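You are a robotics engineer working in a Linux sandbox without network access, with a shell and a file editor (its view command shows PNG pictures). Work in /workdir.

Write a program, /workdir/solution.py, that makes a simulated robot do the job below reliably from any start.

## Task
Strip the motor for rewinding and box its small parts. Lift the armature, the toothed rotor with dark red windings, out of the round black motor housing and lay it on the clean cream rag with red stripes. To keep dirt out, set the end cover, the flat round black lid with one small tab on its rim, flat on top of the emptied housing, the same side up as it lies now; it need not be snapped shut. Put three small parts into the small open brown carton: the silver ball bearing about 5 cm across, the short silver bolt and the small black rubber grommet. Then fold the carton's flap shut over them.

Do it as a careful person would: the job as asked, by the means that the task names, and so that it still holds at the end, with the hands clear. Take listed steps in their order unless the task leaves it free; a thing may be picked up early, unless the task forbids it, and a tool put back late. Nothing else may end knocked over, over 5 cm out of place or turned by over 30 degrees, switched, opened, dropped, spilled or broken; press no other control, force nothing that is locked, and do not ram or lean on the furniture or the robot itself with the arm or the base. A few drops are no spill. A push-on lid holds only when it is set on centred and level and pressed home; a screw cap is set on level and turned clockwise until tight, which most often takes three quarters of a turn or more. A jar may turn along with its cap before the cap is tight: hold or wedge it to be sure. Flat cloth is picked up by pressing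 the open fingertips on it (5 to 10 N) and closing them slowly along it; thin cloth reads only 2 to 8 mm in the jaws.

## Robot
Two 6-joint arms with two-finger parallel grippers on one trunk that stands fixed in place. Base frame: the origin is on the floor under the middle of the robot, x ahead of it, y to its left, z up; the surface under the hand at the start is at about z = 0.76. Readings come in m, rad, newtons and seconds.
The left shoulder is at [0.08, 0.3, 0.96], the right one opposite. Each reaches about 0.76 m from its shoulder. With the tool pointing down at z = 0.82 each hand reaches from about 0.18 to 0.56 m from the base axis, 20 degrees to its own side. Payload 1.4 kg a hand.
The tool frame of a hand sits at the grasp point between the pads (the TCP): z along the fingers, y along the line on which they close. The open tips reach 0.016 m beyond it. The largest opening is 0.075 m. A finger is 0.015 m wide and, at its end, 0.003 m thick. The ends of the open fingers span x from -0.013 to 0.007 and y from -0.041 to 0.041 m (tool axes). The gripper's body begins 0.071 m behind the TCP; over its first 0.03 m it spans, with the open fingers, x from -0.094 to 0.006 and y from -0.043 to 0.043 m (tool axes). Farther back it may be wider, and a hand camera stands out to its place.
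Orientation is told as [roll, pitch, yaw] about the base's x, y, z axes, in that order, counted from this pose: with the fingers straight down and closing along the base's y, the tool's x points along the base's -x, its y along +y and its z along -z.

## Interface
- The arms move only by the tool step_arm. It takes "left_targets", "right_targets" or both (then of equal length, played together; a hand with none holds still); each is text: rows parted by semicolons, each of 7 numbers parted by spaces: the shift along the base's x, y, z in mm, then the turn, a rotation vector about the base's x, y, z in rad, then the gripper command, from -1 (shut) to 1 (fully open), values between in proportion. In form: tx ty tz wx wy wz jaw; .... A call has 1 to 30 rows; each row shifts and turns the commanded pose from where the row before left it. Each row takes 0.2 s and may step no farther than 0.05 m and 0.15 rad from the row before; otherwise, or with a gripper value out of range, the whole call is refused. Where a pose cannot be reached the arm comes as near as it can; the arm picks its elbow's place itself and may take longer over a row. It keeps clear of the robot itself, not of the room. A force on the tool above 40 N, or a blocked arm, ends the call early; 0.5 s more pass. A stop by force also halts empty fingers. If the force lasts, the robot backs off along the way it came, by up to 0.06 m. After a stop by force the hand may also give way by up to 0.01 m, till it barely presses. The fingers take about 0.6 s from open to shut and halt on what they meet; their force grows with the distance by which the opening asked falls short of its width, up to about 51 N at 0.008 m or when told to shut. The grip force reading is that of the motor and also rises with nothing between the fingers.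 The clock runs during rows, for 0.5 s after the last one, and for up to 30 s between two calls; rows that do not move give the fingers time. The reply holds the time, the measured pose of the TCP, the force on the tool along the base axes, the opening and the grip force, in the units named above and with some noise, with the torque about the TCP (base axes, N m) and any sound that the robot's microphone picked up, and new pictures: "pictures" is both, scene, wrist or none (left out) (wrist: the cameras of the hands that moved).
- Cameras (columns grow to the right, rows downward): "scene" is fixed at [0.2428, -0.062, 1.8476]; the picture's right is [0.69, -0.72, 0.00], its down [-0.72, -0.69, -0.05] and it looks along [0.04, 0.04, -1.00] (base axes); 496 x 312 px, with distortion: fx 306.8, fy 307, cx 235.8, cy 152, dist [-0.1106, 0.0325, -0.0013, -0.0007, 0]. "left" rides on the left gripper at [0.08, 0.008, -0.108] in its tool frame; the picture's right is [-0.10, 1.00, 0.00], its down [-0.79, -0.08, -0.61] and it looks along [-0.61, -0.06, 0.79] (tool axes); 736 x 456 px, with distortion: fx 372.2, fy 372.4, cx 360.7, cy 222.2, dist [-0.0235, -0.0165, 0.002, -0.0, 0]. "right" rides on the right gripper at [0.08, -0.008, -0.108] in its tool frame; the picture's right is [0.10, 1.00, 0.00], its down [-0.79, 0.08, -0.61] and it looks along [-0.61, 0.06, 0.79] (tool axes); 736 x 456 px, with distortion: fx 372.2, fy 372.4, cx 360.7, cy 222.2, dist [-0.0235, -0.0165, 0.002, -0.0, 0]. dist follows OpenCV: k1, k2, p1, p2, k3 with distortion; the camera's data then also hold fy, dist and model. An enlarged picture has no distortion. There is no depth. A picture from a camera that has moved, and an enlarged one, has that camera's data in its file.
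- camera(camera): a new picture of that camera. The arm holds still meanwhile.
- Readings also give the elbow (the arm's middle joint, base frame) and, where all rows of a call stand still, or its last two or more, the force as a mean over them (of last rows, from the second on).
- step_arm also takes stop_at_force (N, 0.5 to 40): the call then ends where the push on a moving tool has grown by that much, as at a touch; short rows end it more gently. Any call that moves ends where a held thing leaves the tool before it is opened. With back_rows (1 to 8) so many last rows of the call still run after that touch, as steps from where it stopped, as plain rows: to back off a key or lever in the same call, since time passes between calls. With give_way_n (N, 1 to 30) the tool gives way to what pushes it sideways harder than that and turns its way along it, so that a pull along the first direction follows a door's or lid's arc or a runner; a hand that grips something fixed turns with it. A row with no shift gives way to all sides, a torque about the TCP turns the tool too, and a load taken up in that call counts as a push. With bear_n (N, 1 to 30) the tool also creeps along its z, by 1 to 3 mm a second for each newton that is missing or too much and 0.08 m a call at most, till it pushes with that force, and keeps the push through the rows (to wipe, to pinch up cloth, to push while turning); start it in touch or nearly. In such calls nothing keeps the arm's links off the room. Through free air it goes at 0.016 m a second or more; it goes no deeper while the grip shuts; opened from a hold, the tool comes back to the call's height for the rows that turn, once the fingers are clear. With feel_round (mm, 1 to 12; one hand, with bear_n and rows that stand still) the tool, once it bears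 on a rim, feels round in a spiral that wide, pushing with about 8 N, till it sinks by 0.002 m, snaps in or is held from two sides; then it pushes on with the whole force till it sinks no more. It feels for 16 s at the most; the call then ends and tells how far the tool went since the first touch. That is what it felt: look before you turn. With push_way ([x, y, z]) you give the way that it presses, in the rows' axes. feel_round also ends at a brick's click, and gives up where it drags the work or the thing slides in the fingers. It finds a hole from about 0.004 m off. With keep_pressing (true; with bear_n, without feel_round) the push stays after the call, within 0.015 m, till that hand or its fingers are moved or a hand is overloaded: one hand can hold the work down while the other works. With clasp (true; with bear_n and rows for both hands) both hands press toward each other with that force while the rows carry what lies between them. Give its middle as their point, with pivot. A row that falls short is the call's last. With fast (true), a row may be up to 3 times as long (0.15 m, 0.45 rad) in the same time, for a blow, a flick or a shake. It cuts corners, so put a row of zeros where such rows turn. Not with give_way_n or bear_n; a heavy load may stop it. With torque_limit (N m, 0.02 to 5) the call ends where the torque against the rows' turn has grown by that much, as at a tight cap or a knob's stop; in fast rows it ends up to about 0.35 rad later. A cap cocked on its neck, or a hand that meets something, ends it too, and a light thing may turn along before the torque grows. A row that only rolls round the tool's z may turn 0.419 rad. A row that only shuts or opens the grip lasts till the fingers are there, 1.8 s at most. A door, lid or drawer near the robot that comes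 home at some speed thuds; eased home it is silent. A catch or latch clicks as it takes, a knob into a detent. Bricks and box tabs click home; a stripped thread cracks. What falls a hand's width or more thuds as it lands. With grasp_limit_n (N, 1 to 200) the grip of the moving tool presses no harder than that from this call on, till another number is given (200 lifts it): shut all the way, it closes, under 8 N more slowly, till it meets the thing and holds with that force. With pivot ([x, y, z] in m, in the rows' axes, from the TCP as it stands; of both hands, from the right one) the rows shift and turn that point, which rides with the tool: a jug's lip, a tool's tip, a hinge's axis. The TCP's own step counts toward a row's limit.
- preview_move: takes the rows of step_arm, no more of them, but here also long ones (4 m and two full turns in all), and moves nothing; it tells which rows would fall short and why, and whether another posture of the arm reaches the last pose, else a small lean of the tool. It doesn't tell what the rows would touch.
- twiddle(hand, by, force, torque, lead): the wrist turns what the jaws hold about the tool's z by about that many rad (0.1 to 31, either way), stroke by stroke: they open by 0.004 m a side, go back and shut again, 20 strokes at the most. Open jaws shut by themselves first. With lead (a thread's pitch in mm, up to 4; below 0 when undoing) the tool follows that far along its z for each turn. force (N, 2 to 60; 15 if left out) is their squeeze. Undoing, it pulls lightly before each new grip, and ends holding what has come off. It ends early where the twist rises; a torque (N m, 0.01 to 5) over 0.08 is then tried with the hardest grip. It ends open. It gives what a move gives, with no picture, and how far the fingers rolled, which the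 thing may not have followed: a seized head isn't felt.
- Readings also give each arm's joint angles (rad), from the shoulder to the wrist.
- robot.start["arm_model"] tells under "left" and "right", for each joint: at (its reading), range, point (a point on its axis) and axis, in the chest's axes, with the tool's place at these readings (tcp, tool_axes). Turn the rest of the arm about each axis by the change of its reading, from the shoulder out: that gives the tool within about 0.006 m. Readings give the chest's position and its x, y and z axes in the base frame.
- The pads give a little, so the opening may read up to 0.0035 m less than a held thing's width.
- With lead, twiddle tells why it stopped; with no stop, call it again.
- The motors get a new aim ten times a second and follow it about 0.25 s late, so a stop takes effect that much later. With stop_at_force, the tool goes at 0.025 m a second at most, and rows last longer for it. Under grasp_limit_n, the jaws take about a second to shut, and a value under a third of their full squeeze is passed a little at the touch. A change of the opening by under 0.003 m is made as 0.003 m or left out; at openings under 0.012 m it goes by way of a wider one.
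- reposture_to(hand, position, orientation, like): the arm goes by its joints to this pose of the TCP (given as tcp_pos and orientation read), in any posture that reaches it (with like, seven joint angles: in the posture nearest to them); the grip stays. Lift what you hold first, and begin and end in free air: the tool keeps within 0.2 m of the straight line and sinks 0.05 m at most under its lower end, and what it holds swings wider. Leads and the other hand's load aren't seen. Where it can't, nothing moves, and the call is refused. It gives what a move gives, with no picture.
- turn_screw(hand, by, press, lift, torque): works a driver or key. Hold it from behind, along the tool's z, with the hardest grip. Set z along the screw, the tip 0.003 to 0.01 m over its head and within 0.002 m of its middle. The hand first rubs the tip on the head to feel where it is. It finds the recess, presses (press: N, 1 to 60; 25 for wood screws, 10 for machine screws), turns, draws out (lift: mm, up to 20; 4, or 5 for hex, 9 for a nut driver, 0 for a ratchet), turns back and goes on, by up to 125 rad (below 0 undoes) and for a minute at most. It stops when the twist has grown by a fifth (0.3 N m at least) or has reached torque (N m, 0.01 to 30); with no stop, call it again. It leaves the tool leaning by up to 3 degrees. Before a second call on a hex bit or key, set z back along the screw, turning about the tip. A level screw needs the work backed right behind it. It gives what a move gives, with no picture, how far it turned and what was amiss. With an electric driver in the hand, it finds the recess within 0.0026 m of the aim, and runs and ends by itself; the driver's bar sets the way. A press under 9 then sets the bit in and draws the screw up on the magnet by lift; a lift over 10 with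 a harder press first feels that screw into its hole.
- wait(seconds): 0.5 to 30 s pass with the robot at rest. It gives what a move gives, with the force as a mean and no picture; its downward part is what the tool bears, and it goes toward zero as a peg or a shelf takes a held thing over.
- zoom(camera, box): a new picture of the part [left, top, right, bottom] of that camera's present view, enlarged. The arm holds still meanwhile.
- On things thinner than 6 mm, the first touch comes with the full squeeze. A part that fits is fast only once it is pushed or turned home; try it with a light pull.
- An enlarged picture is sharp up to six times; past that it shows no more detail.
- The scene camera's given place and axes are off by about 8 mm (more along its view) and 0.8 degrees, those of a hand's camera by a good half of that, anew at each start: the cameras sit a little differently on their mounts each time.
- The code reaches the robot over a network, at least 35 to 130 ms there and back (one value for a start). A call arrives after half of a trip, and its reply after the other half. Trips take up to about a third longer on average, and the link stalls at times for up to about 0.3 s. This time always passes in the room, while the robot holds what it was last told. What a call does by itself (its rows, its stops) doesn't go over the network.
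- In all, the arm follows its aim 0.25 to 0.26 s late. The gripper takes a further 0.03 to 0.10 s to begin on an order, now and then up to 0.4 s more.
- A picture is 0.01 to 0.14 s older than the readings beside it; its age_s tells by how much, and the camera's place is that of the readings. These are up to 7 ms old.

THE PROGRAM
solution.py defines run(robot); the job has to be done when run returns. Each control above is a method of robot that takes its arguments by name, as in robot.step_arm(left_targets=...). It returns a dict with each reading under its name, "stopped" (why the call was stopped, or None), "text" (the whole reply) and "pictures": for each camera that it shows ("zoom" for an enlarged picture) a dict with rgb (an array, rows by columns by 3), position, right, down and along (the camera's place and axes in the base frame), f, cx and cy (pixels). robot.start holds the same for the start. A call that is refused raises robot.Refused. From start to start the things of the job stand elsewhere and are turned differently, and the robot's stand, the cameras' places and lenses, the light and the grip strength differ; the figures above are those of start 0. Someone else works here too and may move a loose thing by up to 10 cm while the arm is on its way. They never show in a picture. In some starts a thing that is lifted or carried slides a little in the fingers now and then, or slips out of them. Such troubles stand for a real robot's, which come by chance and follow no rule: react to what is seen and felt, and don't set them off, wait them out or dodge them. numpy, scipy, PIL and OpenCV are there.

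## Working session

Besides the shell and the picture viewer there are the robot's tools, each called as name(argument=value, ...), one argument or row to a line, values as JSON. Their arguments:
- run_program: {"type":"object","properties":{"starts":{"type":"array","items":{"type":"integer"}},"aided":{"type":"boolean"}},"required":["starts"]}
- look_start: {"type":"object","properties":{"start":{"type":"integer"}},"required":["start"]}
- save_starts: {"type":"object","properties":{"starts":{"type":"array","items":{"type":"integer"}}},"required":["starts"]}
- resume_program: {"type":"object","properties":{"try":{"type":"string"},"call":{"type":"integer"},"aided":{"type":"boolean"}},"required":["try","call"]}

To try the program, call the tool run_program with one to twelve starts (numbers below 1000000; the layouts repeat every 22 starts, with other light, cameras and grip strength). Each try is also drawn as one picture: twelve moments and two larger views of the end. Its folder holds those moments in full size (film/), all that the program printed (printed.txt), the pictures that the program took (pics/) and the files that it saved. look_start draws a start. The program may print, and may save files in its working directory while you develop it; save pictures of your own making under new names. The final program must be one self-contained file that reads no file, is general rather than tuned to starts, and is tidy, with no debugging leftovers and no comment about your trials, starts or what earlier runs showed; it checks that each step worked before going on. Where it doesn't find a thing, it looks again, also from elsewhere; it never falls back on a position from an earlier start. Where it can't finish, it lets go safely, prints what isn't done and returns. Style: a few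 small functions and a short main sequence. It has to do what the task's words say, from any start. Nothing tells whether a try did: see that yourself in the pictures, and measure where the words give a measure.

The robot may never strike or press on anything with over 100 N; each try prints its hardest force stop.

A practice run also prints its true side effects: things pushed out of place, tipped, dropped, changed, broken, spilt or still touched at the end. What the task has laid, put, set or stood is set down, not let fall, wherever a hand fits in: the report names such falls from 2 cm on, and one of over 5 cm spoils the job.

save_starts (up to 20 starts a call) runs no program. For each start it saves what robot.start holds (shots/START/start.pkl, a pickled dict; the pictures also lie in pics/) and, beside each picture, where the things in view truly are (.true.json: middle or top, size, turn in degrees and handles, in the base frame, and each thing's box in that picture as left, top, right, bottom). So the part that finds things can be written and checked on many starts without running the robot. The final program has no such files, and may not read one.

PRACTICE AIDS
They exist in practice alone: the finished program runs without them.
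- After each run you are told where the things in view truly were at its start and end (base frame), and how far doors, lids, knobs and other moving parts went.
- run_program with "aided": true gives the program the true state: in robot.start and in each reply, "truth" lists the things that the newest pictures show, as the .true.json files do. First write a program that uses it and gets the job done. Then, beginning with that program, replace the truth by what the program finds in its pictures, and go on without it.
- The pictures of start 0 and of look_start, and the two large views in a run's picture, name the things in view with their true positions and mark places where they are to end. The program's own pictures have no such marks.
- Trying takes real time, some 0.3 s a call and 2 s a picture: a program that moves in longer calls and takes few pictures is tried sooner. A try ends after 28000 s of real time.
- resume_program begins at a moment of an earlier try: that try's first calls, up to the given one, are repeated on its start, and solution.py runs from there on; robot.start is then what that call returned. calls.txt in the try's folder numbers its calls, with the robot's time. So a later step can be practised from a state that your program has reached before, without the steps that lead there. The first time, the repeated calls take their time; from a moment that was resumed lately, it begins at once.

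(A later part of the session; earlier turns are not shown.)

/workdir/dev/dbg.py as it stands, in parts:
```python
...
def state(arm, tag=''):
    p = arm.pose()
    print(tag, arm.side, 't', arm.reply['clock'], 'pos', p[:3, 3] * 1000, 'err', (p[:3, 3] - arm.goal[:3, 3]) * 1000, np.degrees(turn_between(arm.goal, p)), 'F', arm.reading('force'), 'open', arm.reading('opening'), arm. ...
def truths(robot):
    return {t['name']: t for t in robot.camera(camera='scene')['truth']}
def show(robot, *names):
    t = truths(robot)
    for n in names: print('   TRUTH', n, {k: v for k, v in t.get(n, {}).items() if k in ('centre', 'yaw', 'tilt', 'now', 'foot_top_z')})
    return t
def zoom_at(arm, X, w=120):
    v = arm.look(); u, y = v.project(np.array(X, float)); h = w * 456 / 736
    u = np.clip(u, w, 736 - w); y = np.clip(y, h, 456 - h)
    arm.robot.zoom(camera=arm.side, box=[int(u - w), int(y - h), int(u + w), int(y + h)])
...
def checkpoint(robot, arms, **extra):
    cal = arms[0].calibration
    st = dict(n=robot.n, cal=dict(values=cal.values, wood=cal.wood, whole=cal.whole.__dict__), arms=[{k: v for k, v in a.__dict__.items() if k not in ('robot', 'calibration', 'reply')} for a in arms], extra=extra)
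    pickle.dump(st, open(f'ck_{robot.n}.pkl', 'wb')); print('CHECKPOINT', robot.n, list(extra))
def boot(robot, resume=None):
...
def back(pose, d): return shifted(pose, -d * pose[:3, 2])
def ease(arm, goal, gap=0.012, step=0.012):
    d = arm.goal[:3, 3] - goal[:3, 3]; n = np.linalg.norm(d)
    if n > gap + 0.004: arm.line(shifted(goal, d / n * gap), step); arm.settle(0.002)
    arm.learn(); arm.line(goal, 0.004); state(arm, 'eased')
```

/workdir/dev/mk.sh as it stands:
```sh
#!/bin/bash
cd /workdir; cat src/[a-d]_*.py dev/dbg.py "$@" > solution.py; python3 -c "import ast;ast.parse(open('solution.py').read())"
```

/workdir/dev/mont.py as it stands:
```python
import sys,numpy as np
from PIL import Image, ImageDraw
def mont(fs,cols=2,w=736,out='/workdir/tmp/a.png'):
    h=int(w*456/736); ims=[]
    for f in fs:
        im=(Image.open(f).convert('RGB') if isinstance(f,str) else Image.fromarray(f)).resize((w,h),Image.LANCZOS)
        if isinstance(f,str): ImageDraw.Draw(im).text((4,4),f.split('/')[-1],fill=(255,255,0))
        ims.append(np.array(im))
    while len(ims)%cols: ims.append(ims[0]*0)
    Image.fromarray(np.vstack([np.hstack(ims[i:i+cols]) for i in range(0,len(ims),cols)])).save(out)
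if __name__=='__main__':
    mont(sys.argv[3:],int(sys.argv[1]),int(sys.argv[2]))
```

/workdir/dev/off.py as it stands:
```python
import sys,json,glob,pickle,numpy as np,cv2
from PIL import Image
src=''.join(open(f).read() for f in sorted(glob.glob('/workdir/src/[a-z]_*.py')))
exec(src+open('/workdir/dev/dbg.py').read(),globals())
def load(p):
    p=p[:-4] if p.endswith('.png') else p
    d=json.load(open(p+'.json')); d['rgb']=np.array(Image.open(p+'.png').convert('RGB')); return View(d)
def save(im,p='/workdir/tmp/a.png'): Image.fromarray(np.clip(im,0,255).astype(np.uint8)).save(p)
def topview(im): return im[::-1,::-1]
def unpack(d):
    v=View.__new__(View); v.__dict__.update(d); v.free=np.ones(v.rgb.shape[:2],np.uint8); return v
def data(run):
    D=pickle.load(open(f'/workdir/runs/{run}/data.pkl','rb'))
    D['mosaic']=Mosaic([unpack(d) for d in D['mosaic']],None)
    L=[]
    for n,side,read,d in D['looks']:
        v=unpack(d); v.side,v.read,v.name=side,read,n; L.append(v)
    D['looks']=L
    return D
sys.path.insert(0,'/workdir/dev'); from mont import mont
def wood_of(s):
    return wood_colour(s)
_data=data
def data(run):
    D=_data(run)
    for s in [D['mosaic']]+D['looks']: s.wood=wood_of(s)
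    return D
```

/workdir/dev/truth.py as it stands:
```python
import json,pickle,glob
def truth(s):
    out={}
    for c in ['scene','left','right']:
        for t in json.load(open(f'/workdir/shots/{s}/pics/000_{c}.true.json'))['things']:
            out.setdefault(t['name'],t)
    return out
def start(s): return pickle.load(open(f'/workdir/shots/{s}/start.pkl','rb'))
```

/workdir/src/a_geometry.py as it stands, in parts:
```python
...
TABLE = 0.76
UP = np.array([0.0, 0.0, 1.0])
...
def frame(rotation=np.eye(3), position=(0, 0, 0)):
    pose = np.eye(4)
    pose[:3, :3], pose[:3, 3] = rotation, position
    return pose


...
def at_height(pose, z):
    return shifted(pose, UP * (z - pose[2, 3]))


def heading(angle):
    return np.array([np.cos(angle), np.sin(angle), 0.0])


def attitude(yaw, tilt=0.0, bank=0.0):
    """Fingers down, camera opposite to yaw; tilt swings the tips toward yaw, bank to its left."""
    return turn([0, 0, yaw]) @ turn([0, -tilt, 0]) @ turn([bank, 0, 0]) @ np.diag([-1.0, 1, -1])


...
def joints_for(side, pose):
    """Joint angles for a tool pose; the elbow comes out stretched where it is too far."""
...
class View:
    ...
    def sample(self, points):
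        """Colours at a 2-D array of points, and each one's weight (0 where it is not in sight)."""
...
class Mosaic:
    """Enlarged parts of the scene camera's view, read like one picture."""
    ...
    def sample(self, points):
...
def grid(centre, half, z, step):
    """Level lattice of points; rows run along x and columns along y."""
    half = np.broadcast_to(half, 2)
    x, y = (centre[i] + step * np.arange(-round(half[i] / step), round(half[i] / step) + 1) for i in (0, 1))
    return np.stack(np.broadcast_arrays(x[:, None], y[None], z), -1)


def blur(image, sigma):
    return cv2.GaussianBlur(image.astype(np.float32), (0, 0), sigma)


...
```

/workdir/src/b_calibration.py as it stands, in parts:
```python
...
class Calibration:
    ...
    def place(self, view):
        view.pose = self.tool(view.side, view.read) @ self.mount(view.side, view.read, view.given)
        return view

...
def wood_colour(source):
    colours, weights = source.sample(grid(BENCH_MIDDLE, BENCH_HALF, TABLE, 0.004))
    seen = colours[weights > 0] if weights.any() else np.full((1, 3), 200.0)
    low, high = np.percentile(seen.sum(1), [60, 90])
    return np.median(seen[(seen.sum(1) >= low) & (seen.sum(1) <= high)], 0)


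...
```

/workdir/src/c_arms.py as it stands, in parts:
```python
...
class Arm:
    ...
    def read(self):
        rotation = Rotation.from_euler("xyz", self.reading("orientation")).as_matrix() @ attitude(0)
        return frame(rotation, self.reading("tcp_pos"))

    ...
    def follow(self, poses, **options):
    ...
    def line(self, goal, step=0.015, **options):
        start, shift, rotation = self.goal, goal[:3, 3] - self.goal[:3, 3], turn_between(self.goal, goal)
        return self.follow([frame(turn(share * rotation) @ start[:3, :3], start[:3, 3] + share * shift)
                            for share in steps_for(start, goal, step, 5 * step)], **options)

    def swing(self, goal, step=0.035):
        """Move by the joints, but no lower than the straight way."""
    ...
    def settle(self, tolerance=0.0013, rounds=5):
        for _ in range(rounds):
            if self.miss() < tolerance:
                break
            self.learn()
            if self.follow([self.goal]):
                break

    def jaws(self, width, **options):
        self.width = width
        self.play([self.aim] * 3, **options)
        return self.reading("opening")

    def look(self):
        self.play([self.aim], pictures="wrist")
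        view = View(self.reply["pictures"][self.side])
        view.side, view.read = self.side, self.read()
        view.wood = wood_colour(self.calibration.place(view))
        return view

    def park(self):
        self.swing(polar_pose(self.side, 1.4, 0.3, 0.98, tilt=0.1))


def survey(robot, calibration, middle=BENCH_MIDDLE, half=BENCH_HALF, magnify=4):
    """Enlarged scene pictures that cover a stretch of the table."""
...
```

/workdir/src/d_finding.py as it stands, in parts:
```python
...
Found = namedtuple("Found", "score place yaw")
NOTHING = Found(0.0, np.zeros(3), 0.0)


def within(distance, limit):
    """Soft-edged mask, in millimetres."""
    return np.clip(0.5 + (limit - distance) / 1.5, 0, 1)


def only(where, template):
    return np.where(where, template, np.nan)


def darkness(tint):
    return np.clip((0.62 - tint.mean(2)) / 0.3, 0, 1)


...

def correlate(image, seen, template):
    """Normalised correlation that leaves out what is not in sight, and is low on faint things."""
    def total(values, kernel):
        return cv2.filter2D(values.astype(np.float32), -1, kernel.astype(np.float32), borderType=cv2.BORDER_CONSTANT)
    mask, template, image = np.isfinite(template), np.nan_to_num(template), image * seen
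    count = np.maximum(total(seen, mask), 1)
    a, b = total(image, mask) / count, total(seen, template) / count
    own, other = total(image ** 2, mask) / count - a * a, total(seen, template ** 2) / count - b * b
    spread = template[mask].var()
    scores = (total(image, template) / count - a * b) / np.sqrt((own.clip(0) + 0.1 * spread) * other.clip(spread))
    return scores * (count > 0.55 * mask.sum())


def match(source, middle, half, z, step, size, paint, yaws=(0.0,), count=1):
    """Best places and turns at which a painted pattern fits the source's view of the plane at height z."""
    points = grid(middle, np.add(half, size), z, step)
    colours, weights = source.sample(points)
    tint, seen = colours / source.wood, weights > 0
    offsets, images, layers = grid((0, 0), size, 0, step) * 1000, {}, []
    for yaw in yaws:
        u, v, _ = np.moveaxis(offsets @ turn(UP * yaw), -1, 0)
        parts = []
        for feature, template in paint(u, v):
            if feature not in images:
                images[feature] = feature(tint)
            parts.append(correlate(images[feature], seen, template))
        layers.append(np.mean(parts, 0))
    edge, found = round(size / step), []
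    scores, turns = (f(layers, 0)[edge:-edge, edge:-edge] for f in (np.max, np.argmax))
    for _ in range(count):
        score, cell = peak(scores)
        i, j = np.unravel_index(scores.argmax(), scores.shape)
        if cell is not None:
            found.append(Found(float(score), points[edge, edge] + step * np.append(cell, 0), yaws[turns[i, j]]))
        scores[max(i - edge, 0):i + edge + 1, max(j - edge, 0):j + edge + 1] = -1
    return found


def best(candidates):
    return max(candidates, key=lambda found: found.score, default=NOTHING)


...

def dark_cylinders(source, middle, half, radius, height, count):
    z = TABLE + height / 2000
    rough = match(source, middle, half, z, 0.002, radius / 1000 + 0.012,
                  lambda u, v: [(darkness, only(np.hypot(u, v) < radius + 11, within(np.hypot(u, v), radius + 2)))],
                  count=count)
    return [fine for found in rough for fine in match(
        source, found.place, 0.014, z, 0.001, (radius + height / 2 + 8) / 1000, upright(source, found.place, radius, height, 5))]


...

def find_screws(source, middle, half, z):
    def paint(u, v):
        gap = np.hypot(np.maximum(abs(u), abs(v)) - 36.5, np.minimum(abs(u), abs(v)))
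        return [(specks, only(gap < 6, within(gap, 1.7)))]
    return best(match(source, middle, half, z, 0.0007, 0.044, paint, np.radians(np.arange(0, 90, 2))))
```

View /workdir/tmp/a.png

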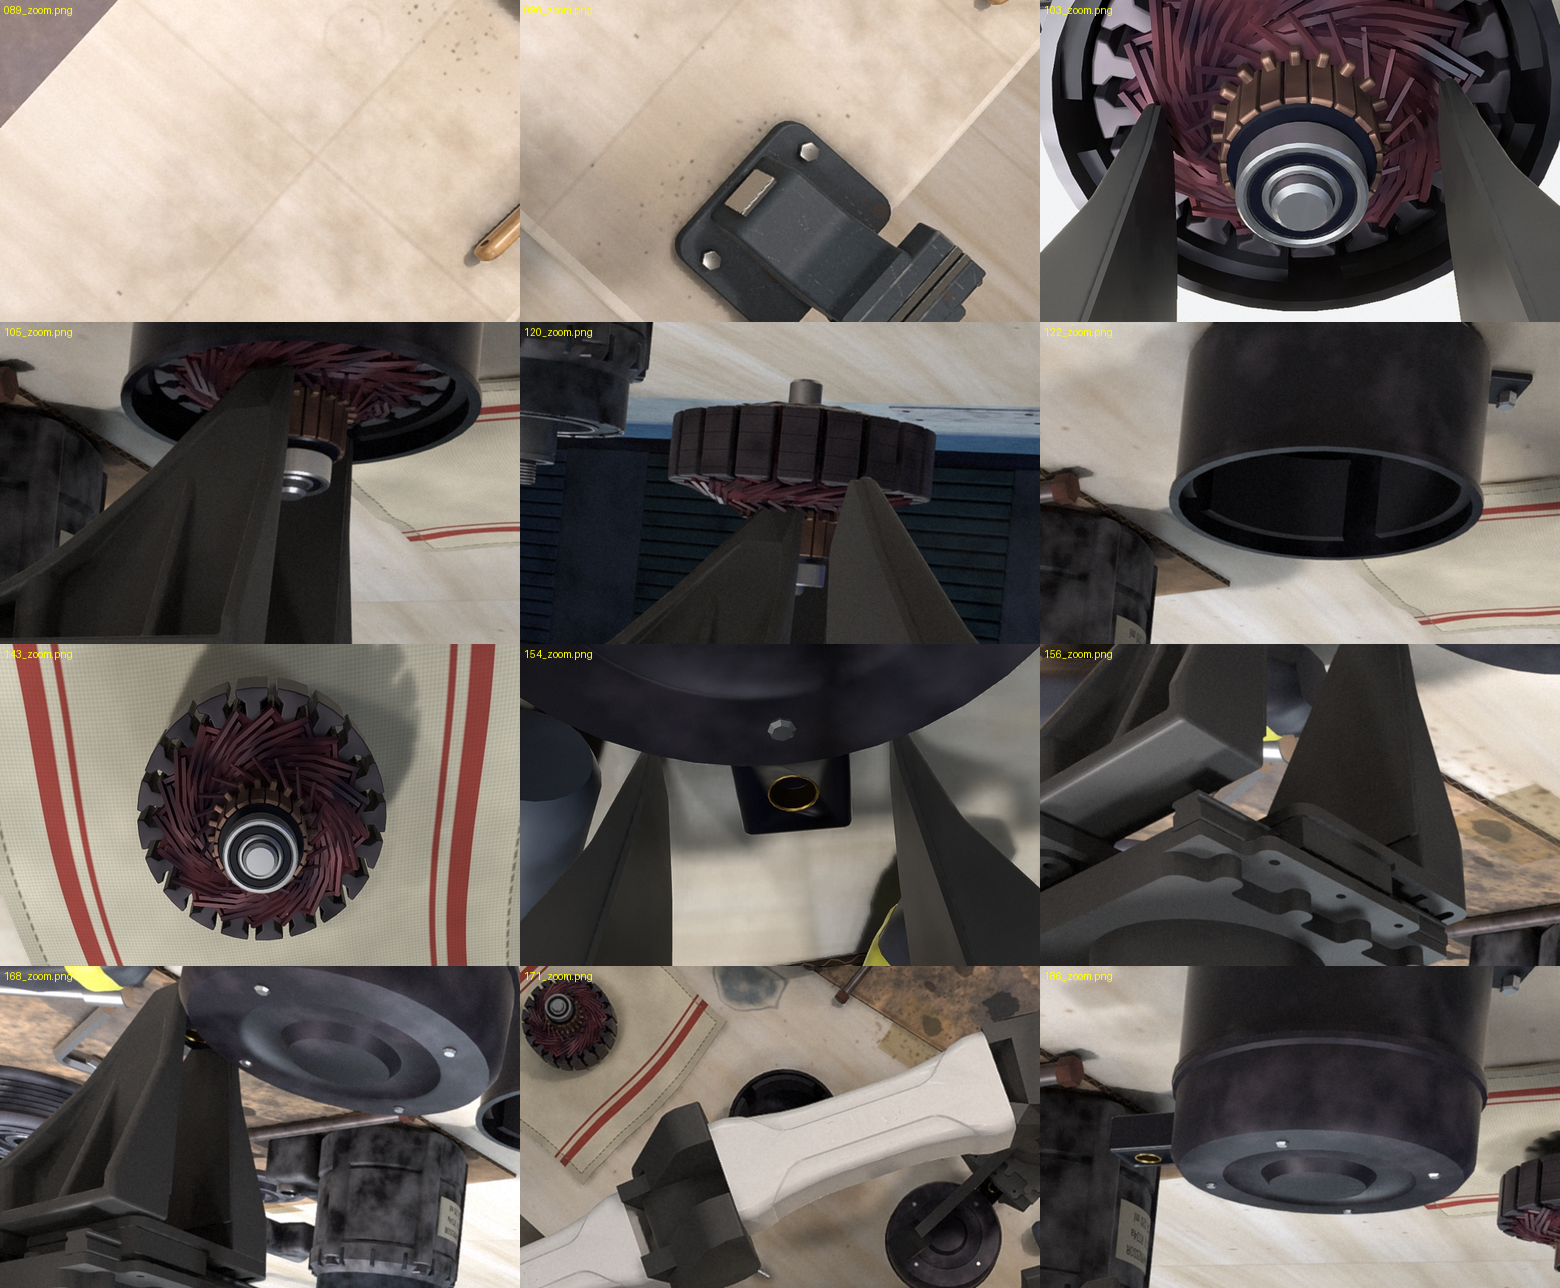

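```bash
cd /workdir; cat >> dev/off.py <<'EOF'
from truth import truth
def raw_mosaic(run,n=30):
    fs=sorted(glob.glob(f'/workdir/runs/{run}/pics/*_zoom.png')); vs=[]; last=None
    p0=json.load(open(f'/workdir/runs/{run}/pics/000_scene.json'))['position']
    for f in fs:
        k=int(f.split('/')[-1][:3])
        if last is not None and k>last+1: break
        v=load(f)
        if np.allclose(v.given[:3,3],p0,atol=1e-3): vs.append(v); last=k
    m=Mosaic(vs,None); m.wood=wood_colour(m); return m
EOF
cat > tmp/g.py <<'EOF'
exec(open('/workdir/dev/off.py').read())
A=[];B=[];C=[]
for run in ('011_start0','011_start1','008_start3','008_start6','008_start8'):
    m=raw_mosaic(run); T=truth(int(run.split('start')[1]))
    A.append(topview(m.sample(grid(T['small open carton']['centre'],0.12,0.875,0.0008))[0]))
    B.append(topview(m.sample(grid(T['short bolt']['centre'],0.06,0.765,0.0004))[0]) if 'short bolt' in T else A[-1]*0)
    C.append(topview(m.sample(grid(T['clean cream rag']['centre'],0.15,0.762,0.001))[0]))
save(np.vstack([np.hstack(A),np.hstack(B),np.hstack(C)]))
EOF
python3 tmp/g.py
```

```text
(no output)
```

View /workdir/tmp/a.png

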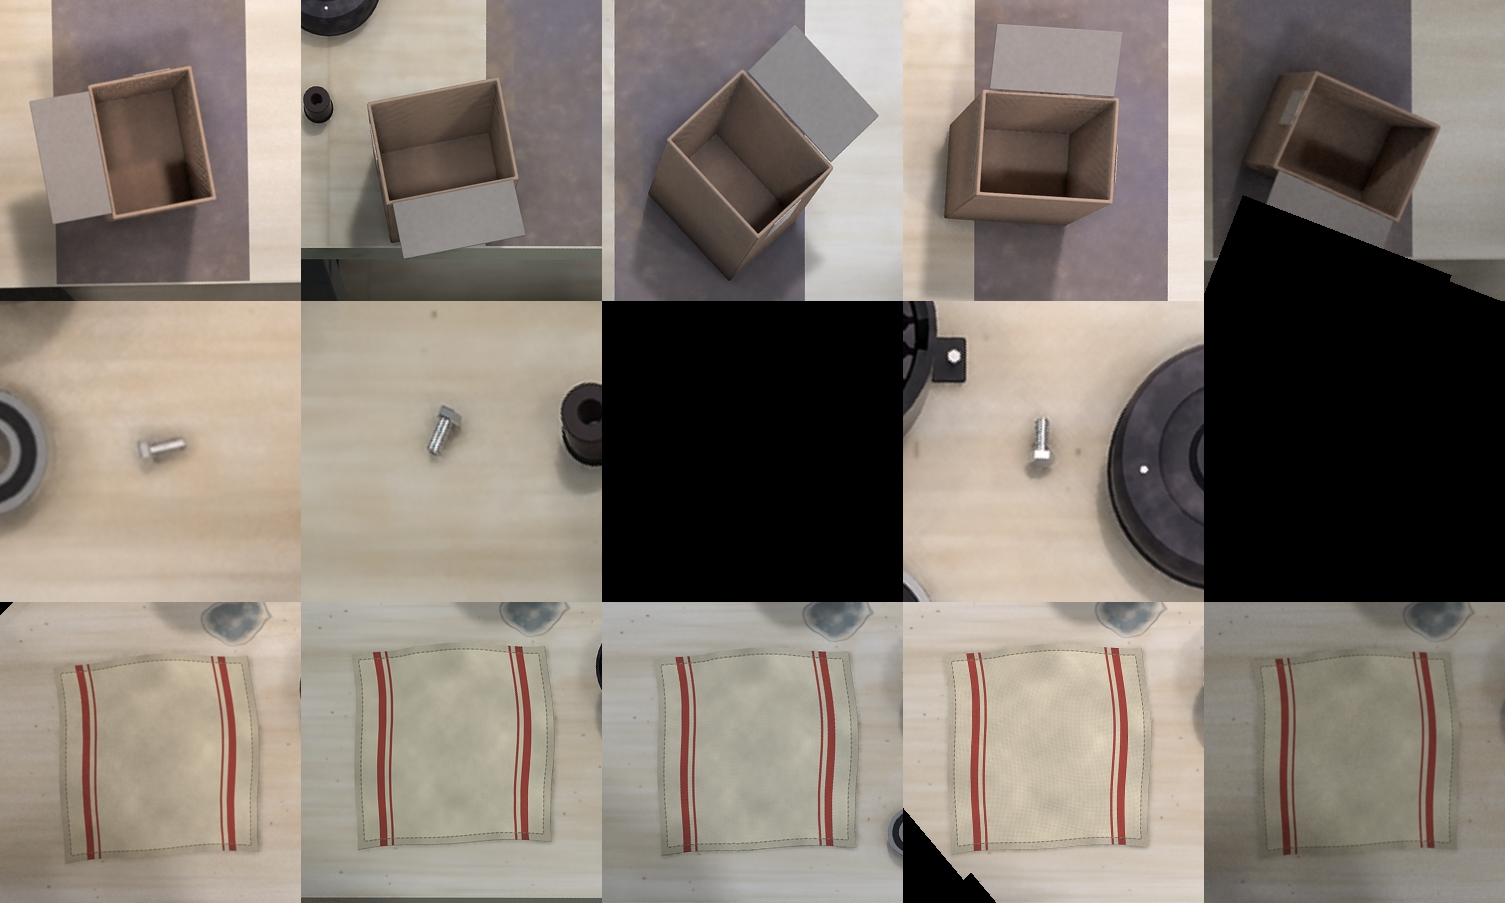

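```bash
cd /workdir; python3 - <<'EOF'
s=open('src/d_finding.py').read()
s=s[:s.index('def find_screws')]
s=s.replace('''def correlate(''','''def warmth(tint):
    return blur((tint[..., 0] - tint[..., 2]) / (tint.mean(2) + 0.1), 1)


def brownness(tint):
    return np.clip(warmth(tint) / 0.2, 0, 1)


def edges(tint):
    slopes = np.gradient(blur(np.log(tint.mean(2) + 0.1), 0.8))
    return np.clip(np.hypot(*slopes) / 0.06, 0, 1)


def metal(tint):
    """Glinting, and colder in colour than what lies around."""
    colder = blur(warmth(tint), 10) - warmth(tint)
    return (blur(edges(tint), 1) + np.clip(colder / 0.07, 0, 1)) / 2 * (1 - blur(darkness(tint), 2))


def correlate(''')
s=s.replace('''def only(''','''def box(u, v, length, width):
    """Distance from a rectangle's outline, below zero inside."""
    return np.maximum(abs(u) - length / 2, abs(v) - width / 2)


def turns(step, span=360, about=0.0):
    return about + np.radians(np.arange(-span / 2, span / 2, step))


def only(''')
s=s.replace("scores, turns = (f(layers","scores, which = (f(layers").replace("yaws[turns[i, j]]","yaws[which[i, j]]")
s+='''def find_cover(source, middle, half, lift=0.0):
    """The cover's axis by its four screws, with the yaw toward its tab."""
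    def screws(u, v):
        gap = np.hypot(np.maximum(abs(u), abs(v)) - 36.5, np.minimum(abs(u), abs(v)))
        return [(specks, only(gap < 6, within(gap, 1.7)))]

    def tab(u, v):
        return [(darkness, only((np.hypot(u, v) > 58) & (box(u - 64, v, 28, 38) < 0), within(box(u - 60, v, 24, 21), 0)))]
    found = []
    for disc in dark_cylinders(source, middle, half, 47, 29, 4, lift):
        top = best(match(source, disc.place, 0.006, TABLE + lift + 0.029, 0.0007, 0.044, screws, turns(1.5, 90)))
        if top.score:
            side = best(match(source, top.place, 0.007, TABLE + lift + 0.016, 0.001, 0.082, tab, turns(90, about=top.yaw)))
            found.append(Found(min(disc.score, top.score, side.score + 0.1), top.place, side.yaw))
    return best(found)


def find_bolt(source, middle, half):
    """The yaw runs from the head to the tip."""
    def blob(u, v):
        r = np.hypot(u, v)
        return [(metal, only((r < 6) | (abs(r - 15) < 4), within(r, 8)))]

    def shape(u, v):
        outline = np.minimum(box(u + 6.5, v, 6, 11), box(u, v, 19, 7))
        return [(metal, only(outline < 8, within(outline, 0.5)))]
    return best(fine for rough in match(source, middle, half, 0.765, 0.001, 0.02, blob, count=6)
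                for fine in match(source, rough.place, 0.006, 0.765, 0.001, 0.02, shape, turns(10)))


def find_rag(source, middle, half):
    def paint(u, v):
        return [(redness, only((abs(abs(v) - 70) < 22) & (abs(u) < 115), within(box(u, abs(v) - 70, 187, 12), 0)))]
    return best(match(source, middle, half, 0.762, 0.003, 0.15, paint, turns(5, 180)))


def find_carton(source, middle, half):
    """The middle of the carton's mouth; the flap lies to the left of the yaw."""
    def blob(u, v):
        return [(brownness, only(np.hypot(u, v) < 100, within(np.hypot(u, v), 55)))]

    def shape(u, v):
        rim, flap = box(u, v, 107, 82), box(u, v - 67, 101, 49)
        return [(specks, only((rim > -8) & (rim < 1.5), within(abs(rim), 1.7))),
                (brownness, only((rim < 0) | (flap < 0), within(rim, 0))),
                (edges, only((flap < 5) & (flap > -14) & (v > 48), within(abs(flap), 2)))]
    rough = best(found for spot in match(source, middle, half, 0.875, 0.005, 0.1, blob, count=3)
                 for found in match(source, spot.place, 0.045, 0.875, 0.002, 0.11, shape, turns(5)))
    if not rough.score:
        return NOTHING
    return best(match(source, rough.place, 0.006, 0.875, 0.001, 0.11, shape, turns(0.5, 8, rough.yaw)))
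'''
s=s.replace('''def dark_cylinders(source, middle, half, radius, height, count):
    z = TABLE + height / 2000''','''def dark_cylinders(source, middle, half, radius, height, count, lift=0.0):
    z = TABLE + lift + height / 2000''')
s=s.replace("NOTHING = Found(0.0, np.zeros(3), 0.0)\n","NOTHING = Found(0.0, np.zeros(3), 0.0)\nWORK_MIDDLE, WORK_HALF = np.array([0.42, 0.1, 0.875]), np.array([0.24, 0.52])\n")
open('src/d_finding.py','w').write(s)
EOF
cat > dev/tf.py <<'EOF'
exec(open('/workdir/dev/off.py').read())
import time
F={'motor armature':find_armature,'old bearing':find_bearing,'rubber grommet':find_grommet,'motor end cover':find_cover,'short bolt':find_bolt,'clean cream rag':find_rag,'small open carton':find_carton}
names=[n for n in F if any(k in n for k in sys.argv[1].split(','))]
for name in names:
  for run in sys.argv[2:]:
    import os
    D=data(run) if os.path.exists(f'runs/{run}/data.pkl') else dict(mosaic=raw_mosaic(run),looks=[])
    T=truth(int(run.split('start')[1])); m=D['mosaic']; t=time.time(); a=F[name](m,WORK_MIDDLE,WORK_HALF)
    c=np.array(T[name]['centre']) if name in T else a.place
    print(name[-8:],run[4:],'%.2f'%a.score,(a.place-c)[:2]*1000,'yaw %.0f'%np.degrees(a.yaw),T.get(name,{}).get('yaw'),'%.1fs'%(time.time()-t),end=' | ')
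    for v in D['looks']:
        if v.name==name or (name=='motor end cover' and 'grommet' in v.name):
            b=F[name](v,a.place,0.03); print(v.side[0],'%.2f'%b.score,(b.place-a.place)[:2]*1000,'%.0f'%np.degrees(b.yaw),end='; ')
    print()
EOF
python3 dev/tf.py cover,bolt,rag,carton 011_start0 011_start1 008_start3 008_start6 008_start8
```

```text
nd cover start0 0.85 [-24.61  -9.04] yaw -2 -90.0 4.1s | l 0.49 [ 1.59 -0.16] -2; l 0.00 [-446.39  -40.96] 0; r 0.10 [-11.93  15.43] 0; 
nd cover start1 0.71 [-20.27  -3.14] yaw 0 -90.0 3.0s | l 0.10 [6.14 1.76] 0; l 0.00 [-500.73    3.14] 0; r 0.55 [ 1.18 -1.1 ] 0; 
nd cover start3 0.59 [-10.54   0.6 ] yaw 0 -90.0 3.0s | 
nd cover start6 0.75 [ 1.91 15.79] yaw -81 -171.0 3.9s | 
nd cover start8 0.83 [-9.19 -1.64] yaw 0 -90.0 3.9s | 
ort bolt start0 0.74 [-11.84  -4.35] yaw -80 -77.0 1.8s | l 0.69 [ 0.63 -1.14] -80; r 0.77 [-2.21  1.  ] -80; 
ort bolt start1 0.77 [-7.81 -2.76] yaw 160 155.0 2.0s | l 0.73 [0.29 1.25] 150; r 0.76 [ 0.13 -0.16] 160; 
ort bolt start3 0.73 [0. 0.] yaw -20 None 1.7s | 
ort bolt start6 0.75 [4.27 5.08] yaw 0 -1.0 1.7s | 
ort bolt start8 0.79 [0. 0.] yaw -60 None 1.4s | 
ream rag start0 0.59 [-10.36  -6.54] yaw 0 None 1.2s | l 0.63 [9.05 0.23] 0; 
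ream rag start1 0.62 [-9.75 -3.1 ] yaw 0 None 1.2s | l 0.62 [4.58 1.98] 0; 
ream rag start3 0.60 [ 1.27 -4.03] yaw 0 None 1.2s | 
ream rag start6 0.59 [1.34 4.95] yaw 0 None 1.2s | 
ream rag start8 0.62 [-1.72 -2.57] yaw 0 None 1.2s | 
n carton start0 0.83 [-17.38  -7.15] yaw 8 10.0 9.9s | r 0.51 [ 1.32 -0.84] 8; 
n carton start1 0.72 [-4.16 -1.71] yaw 102 101.0 9.7s | r 0.44 [-1.35 -1.09] -85; 
n carton start3 0.66 [ 0.72 -1.51] yaw -136 -134.0 10.0s | 
n carton start6 0.67 [6.82 3.91] yaw -95 -94.0 7.0s | 
n carton start8 0.53 [ 3.18 -2.06] yaw -114 66.0 9.7s | 
```

```bash
cd /workdir; python3 - <<'EOF'
s=open('src/d_finding.py').read()
s=s.replace("return scores * (count > 0.55 * mask.sum())","return scores * np.clip(count / mask.sum() / 0.65, 0, 1)")
open('src/d_finding.py','w').write(s)
EOF
cat >> dev/dbg.py <<'EOF'
def flap(robot, tag=''):
    t = truths(robot); k = t.get('small open carton', {})
    print('   FLAP', tag, t.get('carton flap', {}).get('now'), k.get('centre'), k.get('yaw'), k.get('tilt'))
EOF
cat > dev/e9.py <<'EOF'
def run(robot):
    robot, cal, (L, R), X = boot(robot, '017_start0/ck_169.pkl'); arms = L, R
    k = find_carton(survey(robot, cal, WORK_MIDDLE, WORK_HALF), WORK_MIDDLE, WORK_HALF); print(k)
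    u, v = heading(k.yaw), heading(k.yaw + np.pi / 2); hinge = k.place + 0.0425 * v + UP * 0.001
    def pose(a, rho=0.033, along=-0.033, bank=-1.0):
        a = np.radians(a); Rm = attitude(k.yaw + np.pi / 2, 0, bank)
        return frame(Rm, hinge + along * u + rho * (np.cos(a) * v + np.sin(a) * UP) - 0.016 * Rm[:, 2])
    print([joints_for('right', pose(a)) for a in (-25, 90, 180)])
    R.jaws(0); p0 = pose(-25, along=-0.08)
    R.swing(at_height(p0, 0.95)); R.line(p0); R.settle(); R.line(pose(-25), 0.008); R.settle(); state(R); flap(robot); R.look()
    def arc(a, b): R.follow([pose(x) for x in np.linspace(a, b, int(abs(b - a) / 8) + 2)[1:]]); state(R, f'arc {b}'); flap(robot)
    arc(-25, 20); arc(20, 50); arc(50, 10); robot.wait(seconds=2); flap(robot, 'back'); arc(10, 90); R.look(); arc(90, 130); arc(130, 90); robot.wait(seconds=2); flap(robot, 'back')
    arc(90, 160); arc(160, 175); arc(175, 185); arc(185, 195); R.look(); arc(195, 120)
    for s in (0.5, 3, 10): robot.wait(seconds=s); flap(robot, 'wait')
    R.line(at_height(R.goal, 0.96)); R.park(); flap(robot); survey(robot, cal, k.place, 0.06)
    print(' ' * 1200)
EOF
dev/mk.sh dev/e9.py
```

```text
(no output)
```

resume_program(
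  try="runs/017_start0",
  call=169,
  aided=true,
)

```text
start 0: the program ran to its end; ended at 287 s after 63 calls; force stops 0; side effects: none; picture: runs/018_start0/film.png
truly, at the start (base frame, m): motor armature middle [0.43, 0.23, 0.797], turned -90.0 degrees; clean cream rag middle [0.373, 0.438, 0.761], its own corners [[0.266, 0.535, 0.761], [0.275, 0.338, 0.761], [0.473, 0.345, 0.762], [0.465, 0.542, 0.761]], 100% lying open; motor end cover middle [0.471, 0.05, 0.774], turned -90.0 degrees; motor housing middle [0.43, 0.224, 0.783], turned -90.0 degrees; old bearing middle [0.323, 0.235, 0.767], turned 167.0 degrees; small open carton middle [0.336, -0.17, 0.817], turned 10.0 degrees; rubber grommet middle [0.238, 0.114, 0.771], turned -132.0 degrees; short bolt middle [0.324, 0.165, 0.764], turned -77.0 degrees; carton flap middle [0.325, -0.104, 0.881], turned to 11.7 degrees (shut 180.0, open 0.0); air-con compressor middle [0.622, 0.345, 0.833], turned -90.0 degrees; small pry bar middle [0.675, 0.291, 0.767], turned 4.0 degrees; grey screwdriver middle [0.648, 0.061, 0.776], turned -13.0 degrees; extension bar middle [0.648, 0.101, 0.768], turned -22.0 degrees; small spanner middle [0.71, 0.238, 0.765], turned -30.0 degrees; small hex key middle [0.715, 0.215, 0.766], turned -92.0 degrees; medium hex key middle [0.679, 0.151, 0.766], turned -160.0 degrees
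truly, at the end (base frame, m): motor armature middle [0.373, 0.437, 0.793], turned -90.0 degrees; clean cream rag middle [0.373, 0.438, 0.761], its own corners [[0.266, 0.535, 0.761], [0.275, 0.338, 0.761], [0.473, 0.345, 0.762], [0.465, 0.542, 0.761]], 100% lying open; motor end cover middle [0.441, 0.23, 0.82], turned -91.0 degrees; motor housing middle [0.431, 0.225, 0.783], turned -90.0 degrees; old bearing middle [0.323, 0.235, 0.767], turned 167.0 degrees; small open carton middle [0.345, -0.168, 0.817], turned 2.0 degrees; rubber grommet middle [0.238, 0.114, 0.771], turned -132.0 degrees; short bolt middle [0.324, 0.165, 0.764], turned -77.0 degrees; carton flap middle [0.342, -0.102, 0.884], turned to 18.3 degrees (shut 180.0, open 0.0); vice jaw middle [0.38, -0.718, 0.83], slid to -0.0 (shut 0.0, open 0.08); vice screw bar middle [0.38, -0.793, 0.806], turned to -0.0 degrees (shut 0.0, open 200.0); six-hundred-millimetre wiper pack middle [0.131, 1.006, 1.07], turned 0.0 degrees; six-hundred-millimetre wiper pack middle [0.213, 1.002, 1.07], turned 0.0 degrees; six-hundred-millimetre wiper pack middle [-0.033, 1.006, 1.07], turned 0.0 degrees
truly, parts that move: carton flap turns from 180 (shut) to 0 (open) degrees: 11.7 at the start, 11.7 to 18.5 on the way, 18.3 at the end; vice jaw slides from 0 (shut) to 80 (open) mm: -0 at the start, -0 to -0 on the way, -0 at the end; vice screw bar turns from 0 (shut) to 200 (open) degrees: -0 at the start, -0 to -0 on the way, -0 at the end
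right t 250.4 pos [ 266.65 -142.28  914.48] err [ 0.01 -0.62 -3.17] [-0.24  0.49  0.37] F [0.7, -4.4, 0.2] open 0.0 35.3 None []
   FLAP  18.4 [0.347, -0.167, 0.817] 2.0 0
   FLAP back 18.4 [0.347, -0.167, 0.817] 2.0 0
arc 160 right t 255.5 pos [ 270.77 -173.9   894.14] err [-0.45 -1.57 -1.79] [-0.85  0.43  0.  ] F [-1.3, 2.3, 0.9] open 0.0 34.5 None []
   FLAP  18.4 [0.347, -0.167, 0.817] 2.0 0
arc 175 right t 256.6 pos [ 271.58 -174.84  887.5 ] err [ 0.08 -0.67 -0.02] [-0.52  0.17  0.01] F [-0.4, 0.4, 2.5] open 0.0 34.8 None []
   FLAP  18.4 [0.347, -0.167, 0.818] 2.0 0
arc 185 right t 257.7 pos [ 273.8  -171.65  885.4 ] err [2.3  2.52 3.63] [ 0.52 -0.93 -0.35] F [-0.3, 0.6, 3.7] open 0.0 35.4 None []
   FLAP  18.3 [0.347, -0.167, 0.817] 2.0 0
arc 195 right t 258.7 pos [ 275.13 -169.87  884.15] err [3.78 3.32 8.05] [ 1.17 -1.76 -0.8 ] F [-0.5, -1.5, 5.9] open 0.0 35.2 None []
   FLAP  18.3 [0.347, -0.167, 0.817] 2.0 0
arc 120 right t 262.2 pos [ 267.85 -158.4   910.25] err [-1.23 -0.42 -2.97] [-0.5   0.46  0.08] F [2.2, -1.5, -0.6] open 0.0 35.6 None []
   FLAP  18.3 [0.345, -0.168, 0.817] 2.0 0
   FLAP wait 18.3 [0.345, -0.168, 0.817] 2.0 0
   FLAP wait 18.3 [0.345, -0.168, 0.817] 2.0 0
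   FLAP wait 18.3 [0.345, -0.168, 0.817] 2.0 0
   FLAP  18.3 [0.345, -0.168, 0.817] 2.0 0
```

```bash
cd /workdir; R=runs/$(ls -t runs | head -1); echo $R; cat $R/printed.txt | cut -c1-200 | head -12
```

```text
runs/018_start0
Found(score=0.8215444651919485, place=array([ 0.32, -0.18,  0.88]), yaw=np.float64(0.148352986419518))
[array([ 1.31,  0.02,  2.71, -0.15, -0.88, -0.68]), array([ 1.24, -0.3 ,  2.72,  0.1 , -0.84, -0.76]), array([ 1.15, -0.32,  2.92, -0.16, -0.79, -0.87])]
 right t 234.4 pos [ 262.1  -111.93  870.6 ] err [-0.12  0.15 -0.1 ] [0.05 0.06 0.08] F [1.9, -1.1, -2.0] open 0.0 34.9 None []
   FLAP  11.7 [0.336, -0.17, 0.817] 10.0 0
arc 20 right t 237.1 pos [ 262.05 -112.17  894.4 ] err [-0.01 -1.18 -1.54] [-0.12  0.38 -0.05] F [0.0, 2.6, -3.8] open 0.0 34.8 None []
   FLAP  16.4 [0.34, -0.169, 0.82] 5.0 4
arc 50 right t 238.5 pos [ 262.91 -120.18  910.75] err [-0.59  0.5   0.83] [ 0.33 -0.02 -0.18] F [-1.2, 4.2, -3.0] open 0.0 35.3 None []
   FLAP  18.5 [0.342, -0.172, 0.824] 1.0 10
arc 10 right t 240.4 pos [ 261.54 -110.61  888.95] err [-0.3  -1.1  -1.43] [-0.54  0.61  0.21] F [0.7, 0.2, 2.6] open 0.0 35.3 None []
   FLAP  18.5 [0.345, -0.168, 0.817] 3.0 0
   FLAP back 18.5 [0.345, -0.168, 0.817] 3.0 0
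arc 90 right t 245.9 pos [ 266.69 -142.02  919.23] err [ 0.04 -0.37  1.58] [-0.06 -0.08 -0.07] F [-0.6, 3.6, -0.3] open 0.0 35.0 None []
```

```bash
cd /workdir; cat > dev/e10.py <<'EOF'
def run(robot):
    robot, cal, (L, R), X = boot(robot, '017_start0/ck_169.pkl'); arms = L, R
    m = survey(robot, cal, WORK_MIDDLE, WORK_HALF); k = find_carton(m, WORK_MIDDLE, WORK_HALF); print(k)
    u, v = heading(k.yaw), heading(k.yaw + np.pi / 2)
    def tips(Rm, p): return frame(Rm, np.array(p) - 0.016 * Rm[:, 2])
    def pick(f, name, Rm, z, width, side=0.0, force=20):
        a = f(m, WORK_MIDDLE, WORK_HALF); R.jaws(width)
        g = tips(Rm, np.append(a.place[:2], z) + side * Rm[:, 1]); print(name, a, joints_for('right', back(g, 0.08)))
        R.swing(back(g, 0.16)); R.line(back(g, 0.07)); b = f(R.look(), a.place, 0.02); print(b)
        g = tips(Rm, np.append(b.place[:2], z) + side * Rm[:, 1]); ease(R, g); zoom_at(R, g[:3, 3])
        R.jaws(0, grasp_limit_n=force); state(R, 'grip'); show(robot, name); R.line(back(g, 0.05)); R.line(back(g, 0.17)); state(R, 'up'); zoom_at(R, R.goal[:3, 3])
    def put(name, z, tilt, along, across, release):
        Rm = attitude(k.yaw, tilt); p = tips(Rm, np.append(k.place[:2], z) + along * u + across * v)
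        print(joints_for('right', p), joints_for('right', at_height(p, 0.93)))
        R.swing(at_height(p, 0.94)); R.settle(); R.look(); ease(R, p); show(robot, name); flap(robot)
        R.jaws(release); state(R, 'open'); R.look(); R.line(at_height(p, 0.94)); show(robot, name); flap(robot); R.look()
    pick(find_grommet, 'rubber grommet', attitude(1.1, 0.15), 0.771, 0.045); put('rubber grommet', 0.865, 0.15, 0.0, 0, 0.034)
    pick(find_bolt, 'short bolt', attitude(1.5, 0.35), 0.7635, 0.035); put('short bolt', 0.805, 0.2, -0.02, 0, 0.018)
    pick(find_bearing, 'old bearing', attitude(1.1, 0.6), 0.767, 0.03, -0.019, 40); put('old bearing', 0.815, 0.3, -0.012, -0.009, 0.024)
    R.park(); checkpoint(robot, arms)
    print(' ' * 1200)
EOF
dev/mk.sh dev/e10.py
```

```text
(no output)
```

resume_program(
  try="runs/017_start0",
  call=169,
  aided=true,
)

```text
start 0: the program ran to its end; ended at 328 s after 97 calls; force stops 0; side effects: none; picture: runs/019_start0/film.png
truly, at the start (base frame, m): motor armature middle [0.43, 0.23, 0.797], turned -90.0 degrees; clean cream rag middle [0.373, 0.438, 0.761], its own corners [[0.266, 0.535, 0.761], [0.275, 0.338, 0.761], [0.473, 0.345, 0.762], [0.465, 0.542, 0.761]], 100% lying open; motor end cover middle [0.471, 0.05, 0.774], turned -90.0 degrees; motor housing middle [0.43, 0.224, 0.783], turned -90.0 degrees; old bearing middle [0.323, 0.235, 0.767], turned 167.0 degrees; small open carton middle [0.336, -0.17, 0.817], turned 10.0 degrees; rubber grommet middle [0.238, 0.114, 0.771], turned -132.0 degrees; short bolt middle [0.324, 0.165, 0.764], turned -77.0 degrees; carton flap middle [0.325, -0.104, 0.881], turned to 11.7 degrees (shut 180.0, open 0.0); air-con compressor middle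 [0.622, 0.345, 0.833], turned -90.0 degrees; small pry bar middle [0.675, 0.291, 0.767], turned 4.0 degrees; grey screwdriver middle [0.648, 0.061, 0.776], turned -13.0 degrees; extension bar middle [0.648, 0.101, 0.768], turned -22.0 degrees; small spanner middle [0.71, 0.238, 0.765], turned -30.0 degrees; small hex key middle [0.715, 0.215, 0.766], turned -92.0 degrees; medium hex key middle [0.679, 0.151, 0.766], turned -160.0 degrees
truly, at the end (base frame, m): motor armature middle [0.373, 0.437, 0.793], turned -90.0 degrees; clean cream rag middle [0.373, 0.438, 0.761], its own corners [[0.266, 0.535, 0.761], [0.275, 0.338, 0.761], [0.473, 0.345, 0.762], [0.465, 0.542, 0.761]], 100% lying open; motor end cover middle [0.441, 0.23, 0.82], turned -91.0 degrees; motor housing middle [0.431, 0.225, 0.783], turned -90.0 degrees; old bearing middle [0.317, -0.162, 0.786], turned 104.0 degrees; small open carton middle [0.335, -0.174, 0.817], turned 13.0 degrees; carton flap middle [0.32, -0.109, 0.881], turned to 11.5 degrees (shut 180.0, open 0.0); vice jaw middle [0.38, -0.718, 0.83], slid to -0.0 (shut 0.0, open 0.08); vice screw bar middle [0.38, -0.793, 0.806], turned to -0.0 degrees (shut 0.0, open 200.0); six-hundred-millimetre wiper pack middle [0.131, 1.006, 1.07], turned 0.0 degrees; six-hundred-millimetre wiper pack middle [0.213, 1.002, 1.07], turned 0.0 degrees; six-hundred-millimetre wiper pack middle [-0.033, 1.006, 1.07], turned 0.0 degrees
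truly, parts that move: carton flap turns from 180 (shut) to 0 (open) degrees: 11.7 at the start, 11.5 to 11.7 on the way, 11.5 at the end; vice jaw slides from 0 (shut) to 80 (open) mm: -0 at the start, -0 to -0 on the way, -0 at the end; vice screw bar turns from 0 (shut) to 200 (open) degrees: -0 at the start, -0 to -0 on the way, -0 at the end; compressor pulley seat turns from 0 (shut) to 360 (open) degrees: 0 at the start, 0 to 0 on the way, 0 at the end; compressor shaft turns from 0 (shut) to 360 (open) degrees: -0 at the start, -0 to -0 on the way, -0 at the end
aw=0.0) [ 1.09  0.73  1.43  0.38  0.   -0.01]
Found(score=0.7602903828042745, place=array([0.31, 0.23, 0.78]), yaw=0.0)
eased right t 299.4 pos [320.04 216.46 781.08] err [-1.05  0.18  0.88] [ 0.27  0.01 -0.31] F [-2.6, -4.9, 2.3] open 0.0296 0.1 None []
grip right t 301.8 pos [319.33 219.21 783.14] err [-1.76  2.93  2.93] [ 0.53  0.1  -0.15] F [-1.5, -4.4, 1.7] open 0.0184 38.6 None []
   TRUTH old bearing {'centre': [0.324, 0.238, 0.769], 'yaw': 172.0, 'tilt': 3, 'foot_top_z': [0.759, 0.779]}
up right t 306.2 pos [275.66 128.96 910.7 ] err [-1.88 -1.77 -9.81] [-1.54  0.55  0.17] F [3.5, 7.9, -1.2] open 0.018 37.7 None []
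[ 0.44  0.07  2.38  0.41 -0.08  0.28] [ 0.44 -0.1   2.11  0.85 -0.08  0.28]
eased right t 318.2 pos [ 304.56 -187.91  830.38] err [0.89 0.28 0.09] [-0.22 -0.06  0.31] F [0.3, 0.8, 1.8] open 0.018 37.6 None []
   TRUTH old bearing {'centre': [0.322, -0.164, 0.815], 'yaw': 117.0, 'tilt': 13, 'foot_top_z': [0.8, 0.829]}
   FLAP  11.7 [0.336, -0.17, 0.818] 10.0 0
open right t 319.8 pos [ 304.67 -187.72  830.38] err [1.   0.47 0.09] [-0.22 -0.06  0.31] F [-1.1, 0.1, 1.2] open 0.024 0.1 None []
   TRUTH old bearing {'centre': [0.317, -0.162, 0.786], 'yaw': 104.0, 'tilt': 45, 'foot_top_z': [0.757, 0.816]}
   FLAP  11.5 [0.335, -0.174, 0.817] 13.0 0
CHECKPOINT 266 []
```

```bash
cd /workdir; R=runs/$(ls -t runs | head -1); echo $R; cat $R/printed.txt | cut -c1-200 | sed "s/'centre'://; s/'foot_top_z'://" | grep -v "^Found\|array" | head -50; python3 dev/mont.py 3 520 $(ls $R/pics/*.png | grep -v "scene\|left" | tail -24 | sed -n '3p;5p;7p;11p;13p;15p;19p;21p;22p;23p;24p')
```

```text
runs/019_start0
eased right t 230.2 pos [222.94 108.08 786.12] err [ 1.08  0.45 -0.7 ] [ 0.22 -0.18 -0.09] F [-0.1, 0.0, 1.8] open 0.0451 0.0 None []
grip right t 233.4 pos [222.01 105.96 782.64] err [ 0.15 -1.67 -4.18] [-0.33  0.3  -0.2 ] F [-0.6, -2.7, 0.5] open 0.0218 17.3 None []
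   TRUTH rubber grommet { [0.239, 0.114, 0.771], 'yaw': -139.0, 'tilt': 1,  [0.76, 0.782]}
up right t 237.7 pos [210.    84.64 950.4 ] err [-0.34 -0.35 -4.52] [-0.54  0.24  0.29] F [-0.4, 0.2, -1.9] open 0.0218 17.6 None []
[ 0.43  0.15  2.05  0.8  -0.04  0.28] [ 0.43  0.09  1.91  0.99 -0.04  0.28]
eased right t 245.9 pos [ 316.21 -176.98  879.2 ] err [-0.31  0.2  -1.62] [-0.12 -0.01  0.32] F [1.0, -0.6, 1.8] open 0.0218 17.9 None []
   TRUTH rubber grommet { [0.337, -0.169, 0.87], 'yaw': 166.0, 'tilt': 1,  [0.859, 0.881]}
   FLAP  11.7 [0.336, -0.17, 0.817] 10.0 0
open right t 247.5 pos [ 316.09 -177.14  878.73] err [-0.42  0.03 -2.09] [-0.08  0.16  0.21] F [-1.9, -0.4, 1.5] open 0.0337 0.3 None ['heard: thud']
   TRUTH rubber grommet { [0.337, -0.169, 0.775], 'yaw': 168.0, 'tilt': 0,  [0.764, 0.786]}
   FLAP  11.7 [0.336, -0.17, 0.817] 10.0 0
eased right t 263.6 pos [307.63 160.14 781.22] err [ 1.51 -0.32  2.69] [ 0.18 -0.11 -0.16] F [-4.8, -9.2, 2.7] open 0.0337 0.0 None []
grip right t 266.9 pos [308.6  163.69 781.64] err [2.48 3.23 3.11] [ 0.78 -0.57 -0.16] F [0.9, 0.2, 2.4] open 0.0099 21.1 None []
   TRUTH short bolt { [0.327, 0.165, 0.764], 'yaw': -85.0, 'tilt': 8,  [0.758, 0.77]}
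up right t 271.1 pos [303.37 101.35 935.08] err [ 1.38 -0.97 -3.14] [-0.09  0.04 -0.47] F [0.5, 1.5, -3.0] open 0.0099 20.5 None []
[ 0.46  0.16  2.32  0.48 -0.06  0.3 ] [ 0.46 -0.03  2.03  0.94 -0.06  0.3 ]
eased right t 281.4 pos [ 295.65 -179.79  819.17] err [-0.3   0.46 -1.52] [-0.06  0.26 -0.05] F [0.2, -0.3, 1.9] open 0.0095 19.8 None []
   TRUTH short bolt { [0.307, -0.173, 0.803], 'yaw': -170.0, 'tilt': 4,  [0.798, 0.808]}
   FLAP  11.7 [0.336, -0.17, 0.817] 10.0 0
open right t 282.7 pos [ 295.15 -180.07  818.9 ] err [-0.8   0.18 -1.78] [-0.07  0.38 -0.05] F [0.0, 0.0, 1.5] open 0.0177 0.1 None []
   TRUTH short bolt { [0.301, -0.174, 0.768], 'yaw': -168.0, 'tilt': 8,  [0.762, 0.774]}
   FLAP  11.7 [0.336, -0.17, 0.817] 10.0 0
eased right t 299.4 pos [320.04 216.46 781.08] err [-1.05  0.18  0.88] [ 0.27  0.01 -0.31] F [-2.6, -4.9, 2.3] open 0.0296 0.1 None []
grip right t 301.8 pos [319.33 219.21 783.14] err [-1.76  2.93  2.93] [ 0.53  0.1  -0.15] F [-1.5, -4.4, 1.7] open 0.0184 38.6 None []
   TRUTH old bearing { [0.324, 0.238, 0.769], 'yaw': 172.0, 'tilt': 3,  [0.759, 0.779]}
up right t 306.2 pos [275.66 128.96 910.7 ] err [-1.88 -1.77 -9.81] [-1.54  0.55  0.17] F [3.5, 7.9, -1.2] open 0.018 37.7 None []
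[ 0.44  0.07  2.38  0.41 -0.08  0.28] [ 0.44 -0.1   2.11  0.85 -0.08  0.28]
eased right t 318.2 pos [ 304.56 -187.91  830.38] err [0.89 0.28 0.09] [-0.22 -0.06  0.31] F [0.3, 0.8, 1.8] open 0.018 37.6 None []
   TRUTH old bearing { [0.322, -0.164, 0.815], 'yaw': 117.0, 'tilt': 13,  [0.8, 0.829]}
   FLAP  11.7 [0.336, -0.17, 0.818] 10.0 0
open right t 319.8 pos [ 304.67 -187.72  830.38] err [1.   0.47 0.09] [-0.22 -0.06  0.31] F [-1.1, 0.1, 1.2] open 0.024 0.1 None []
   TRUTH old bearing { [0.317, -0.162, 0.786], 'yaw': 104.0, 'tilt': 45,  [0.757, 0.816]}
   FLAP  11.5 [0.335, -0.174, 0.817] 13.0 0
CHECKPOINT 266 []
                                                                                                                                                                                                        
```

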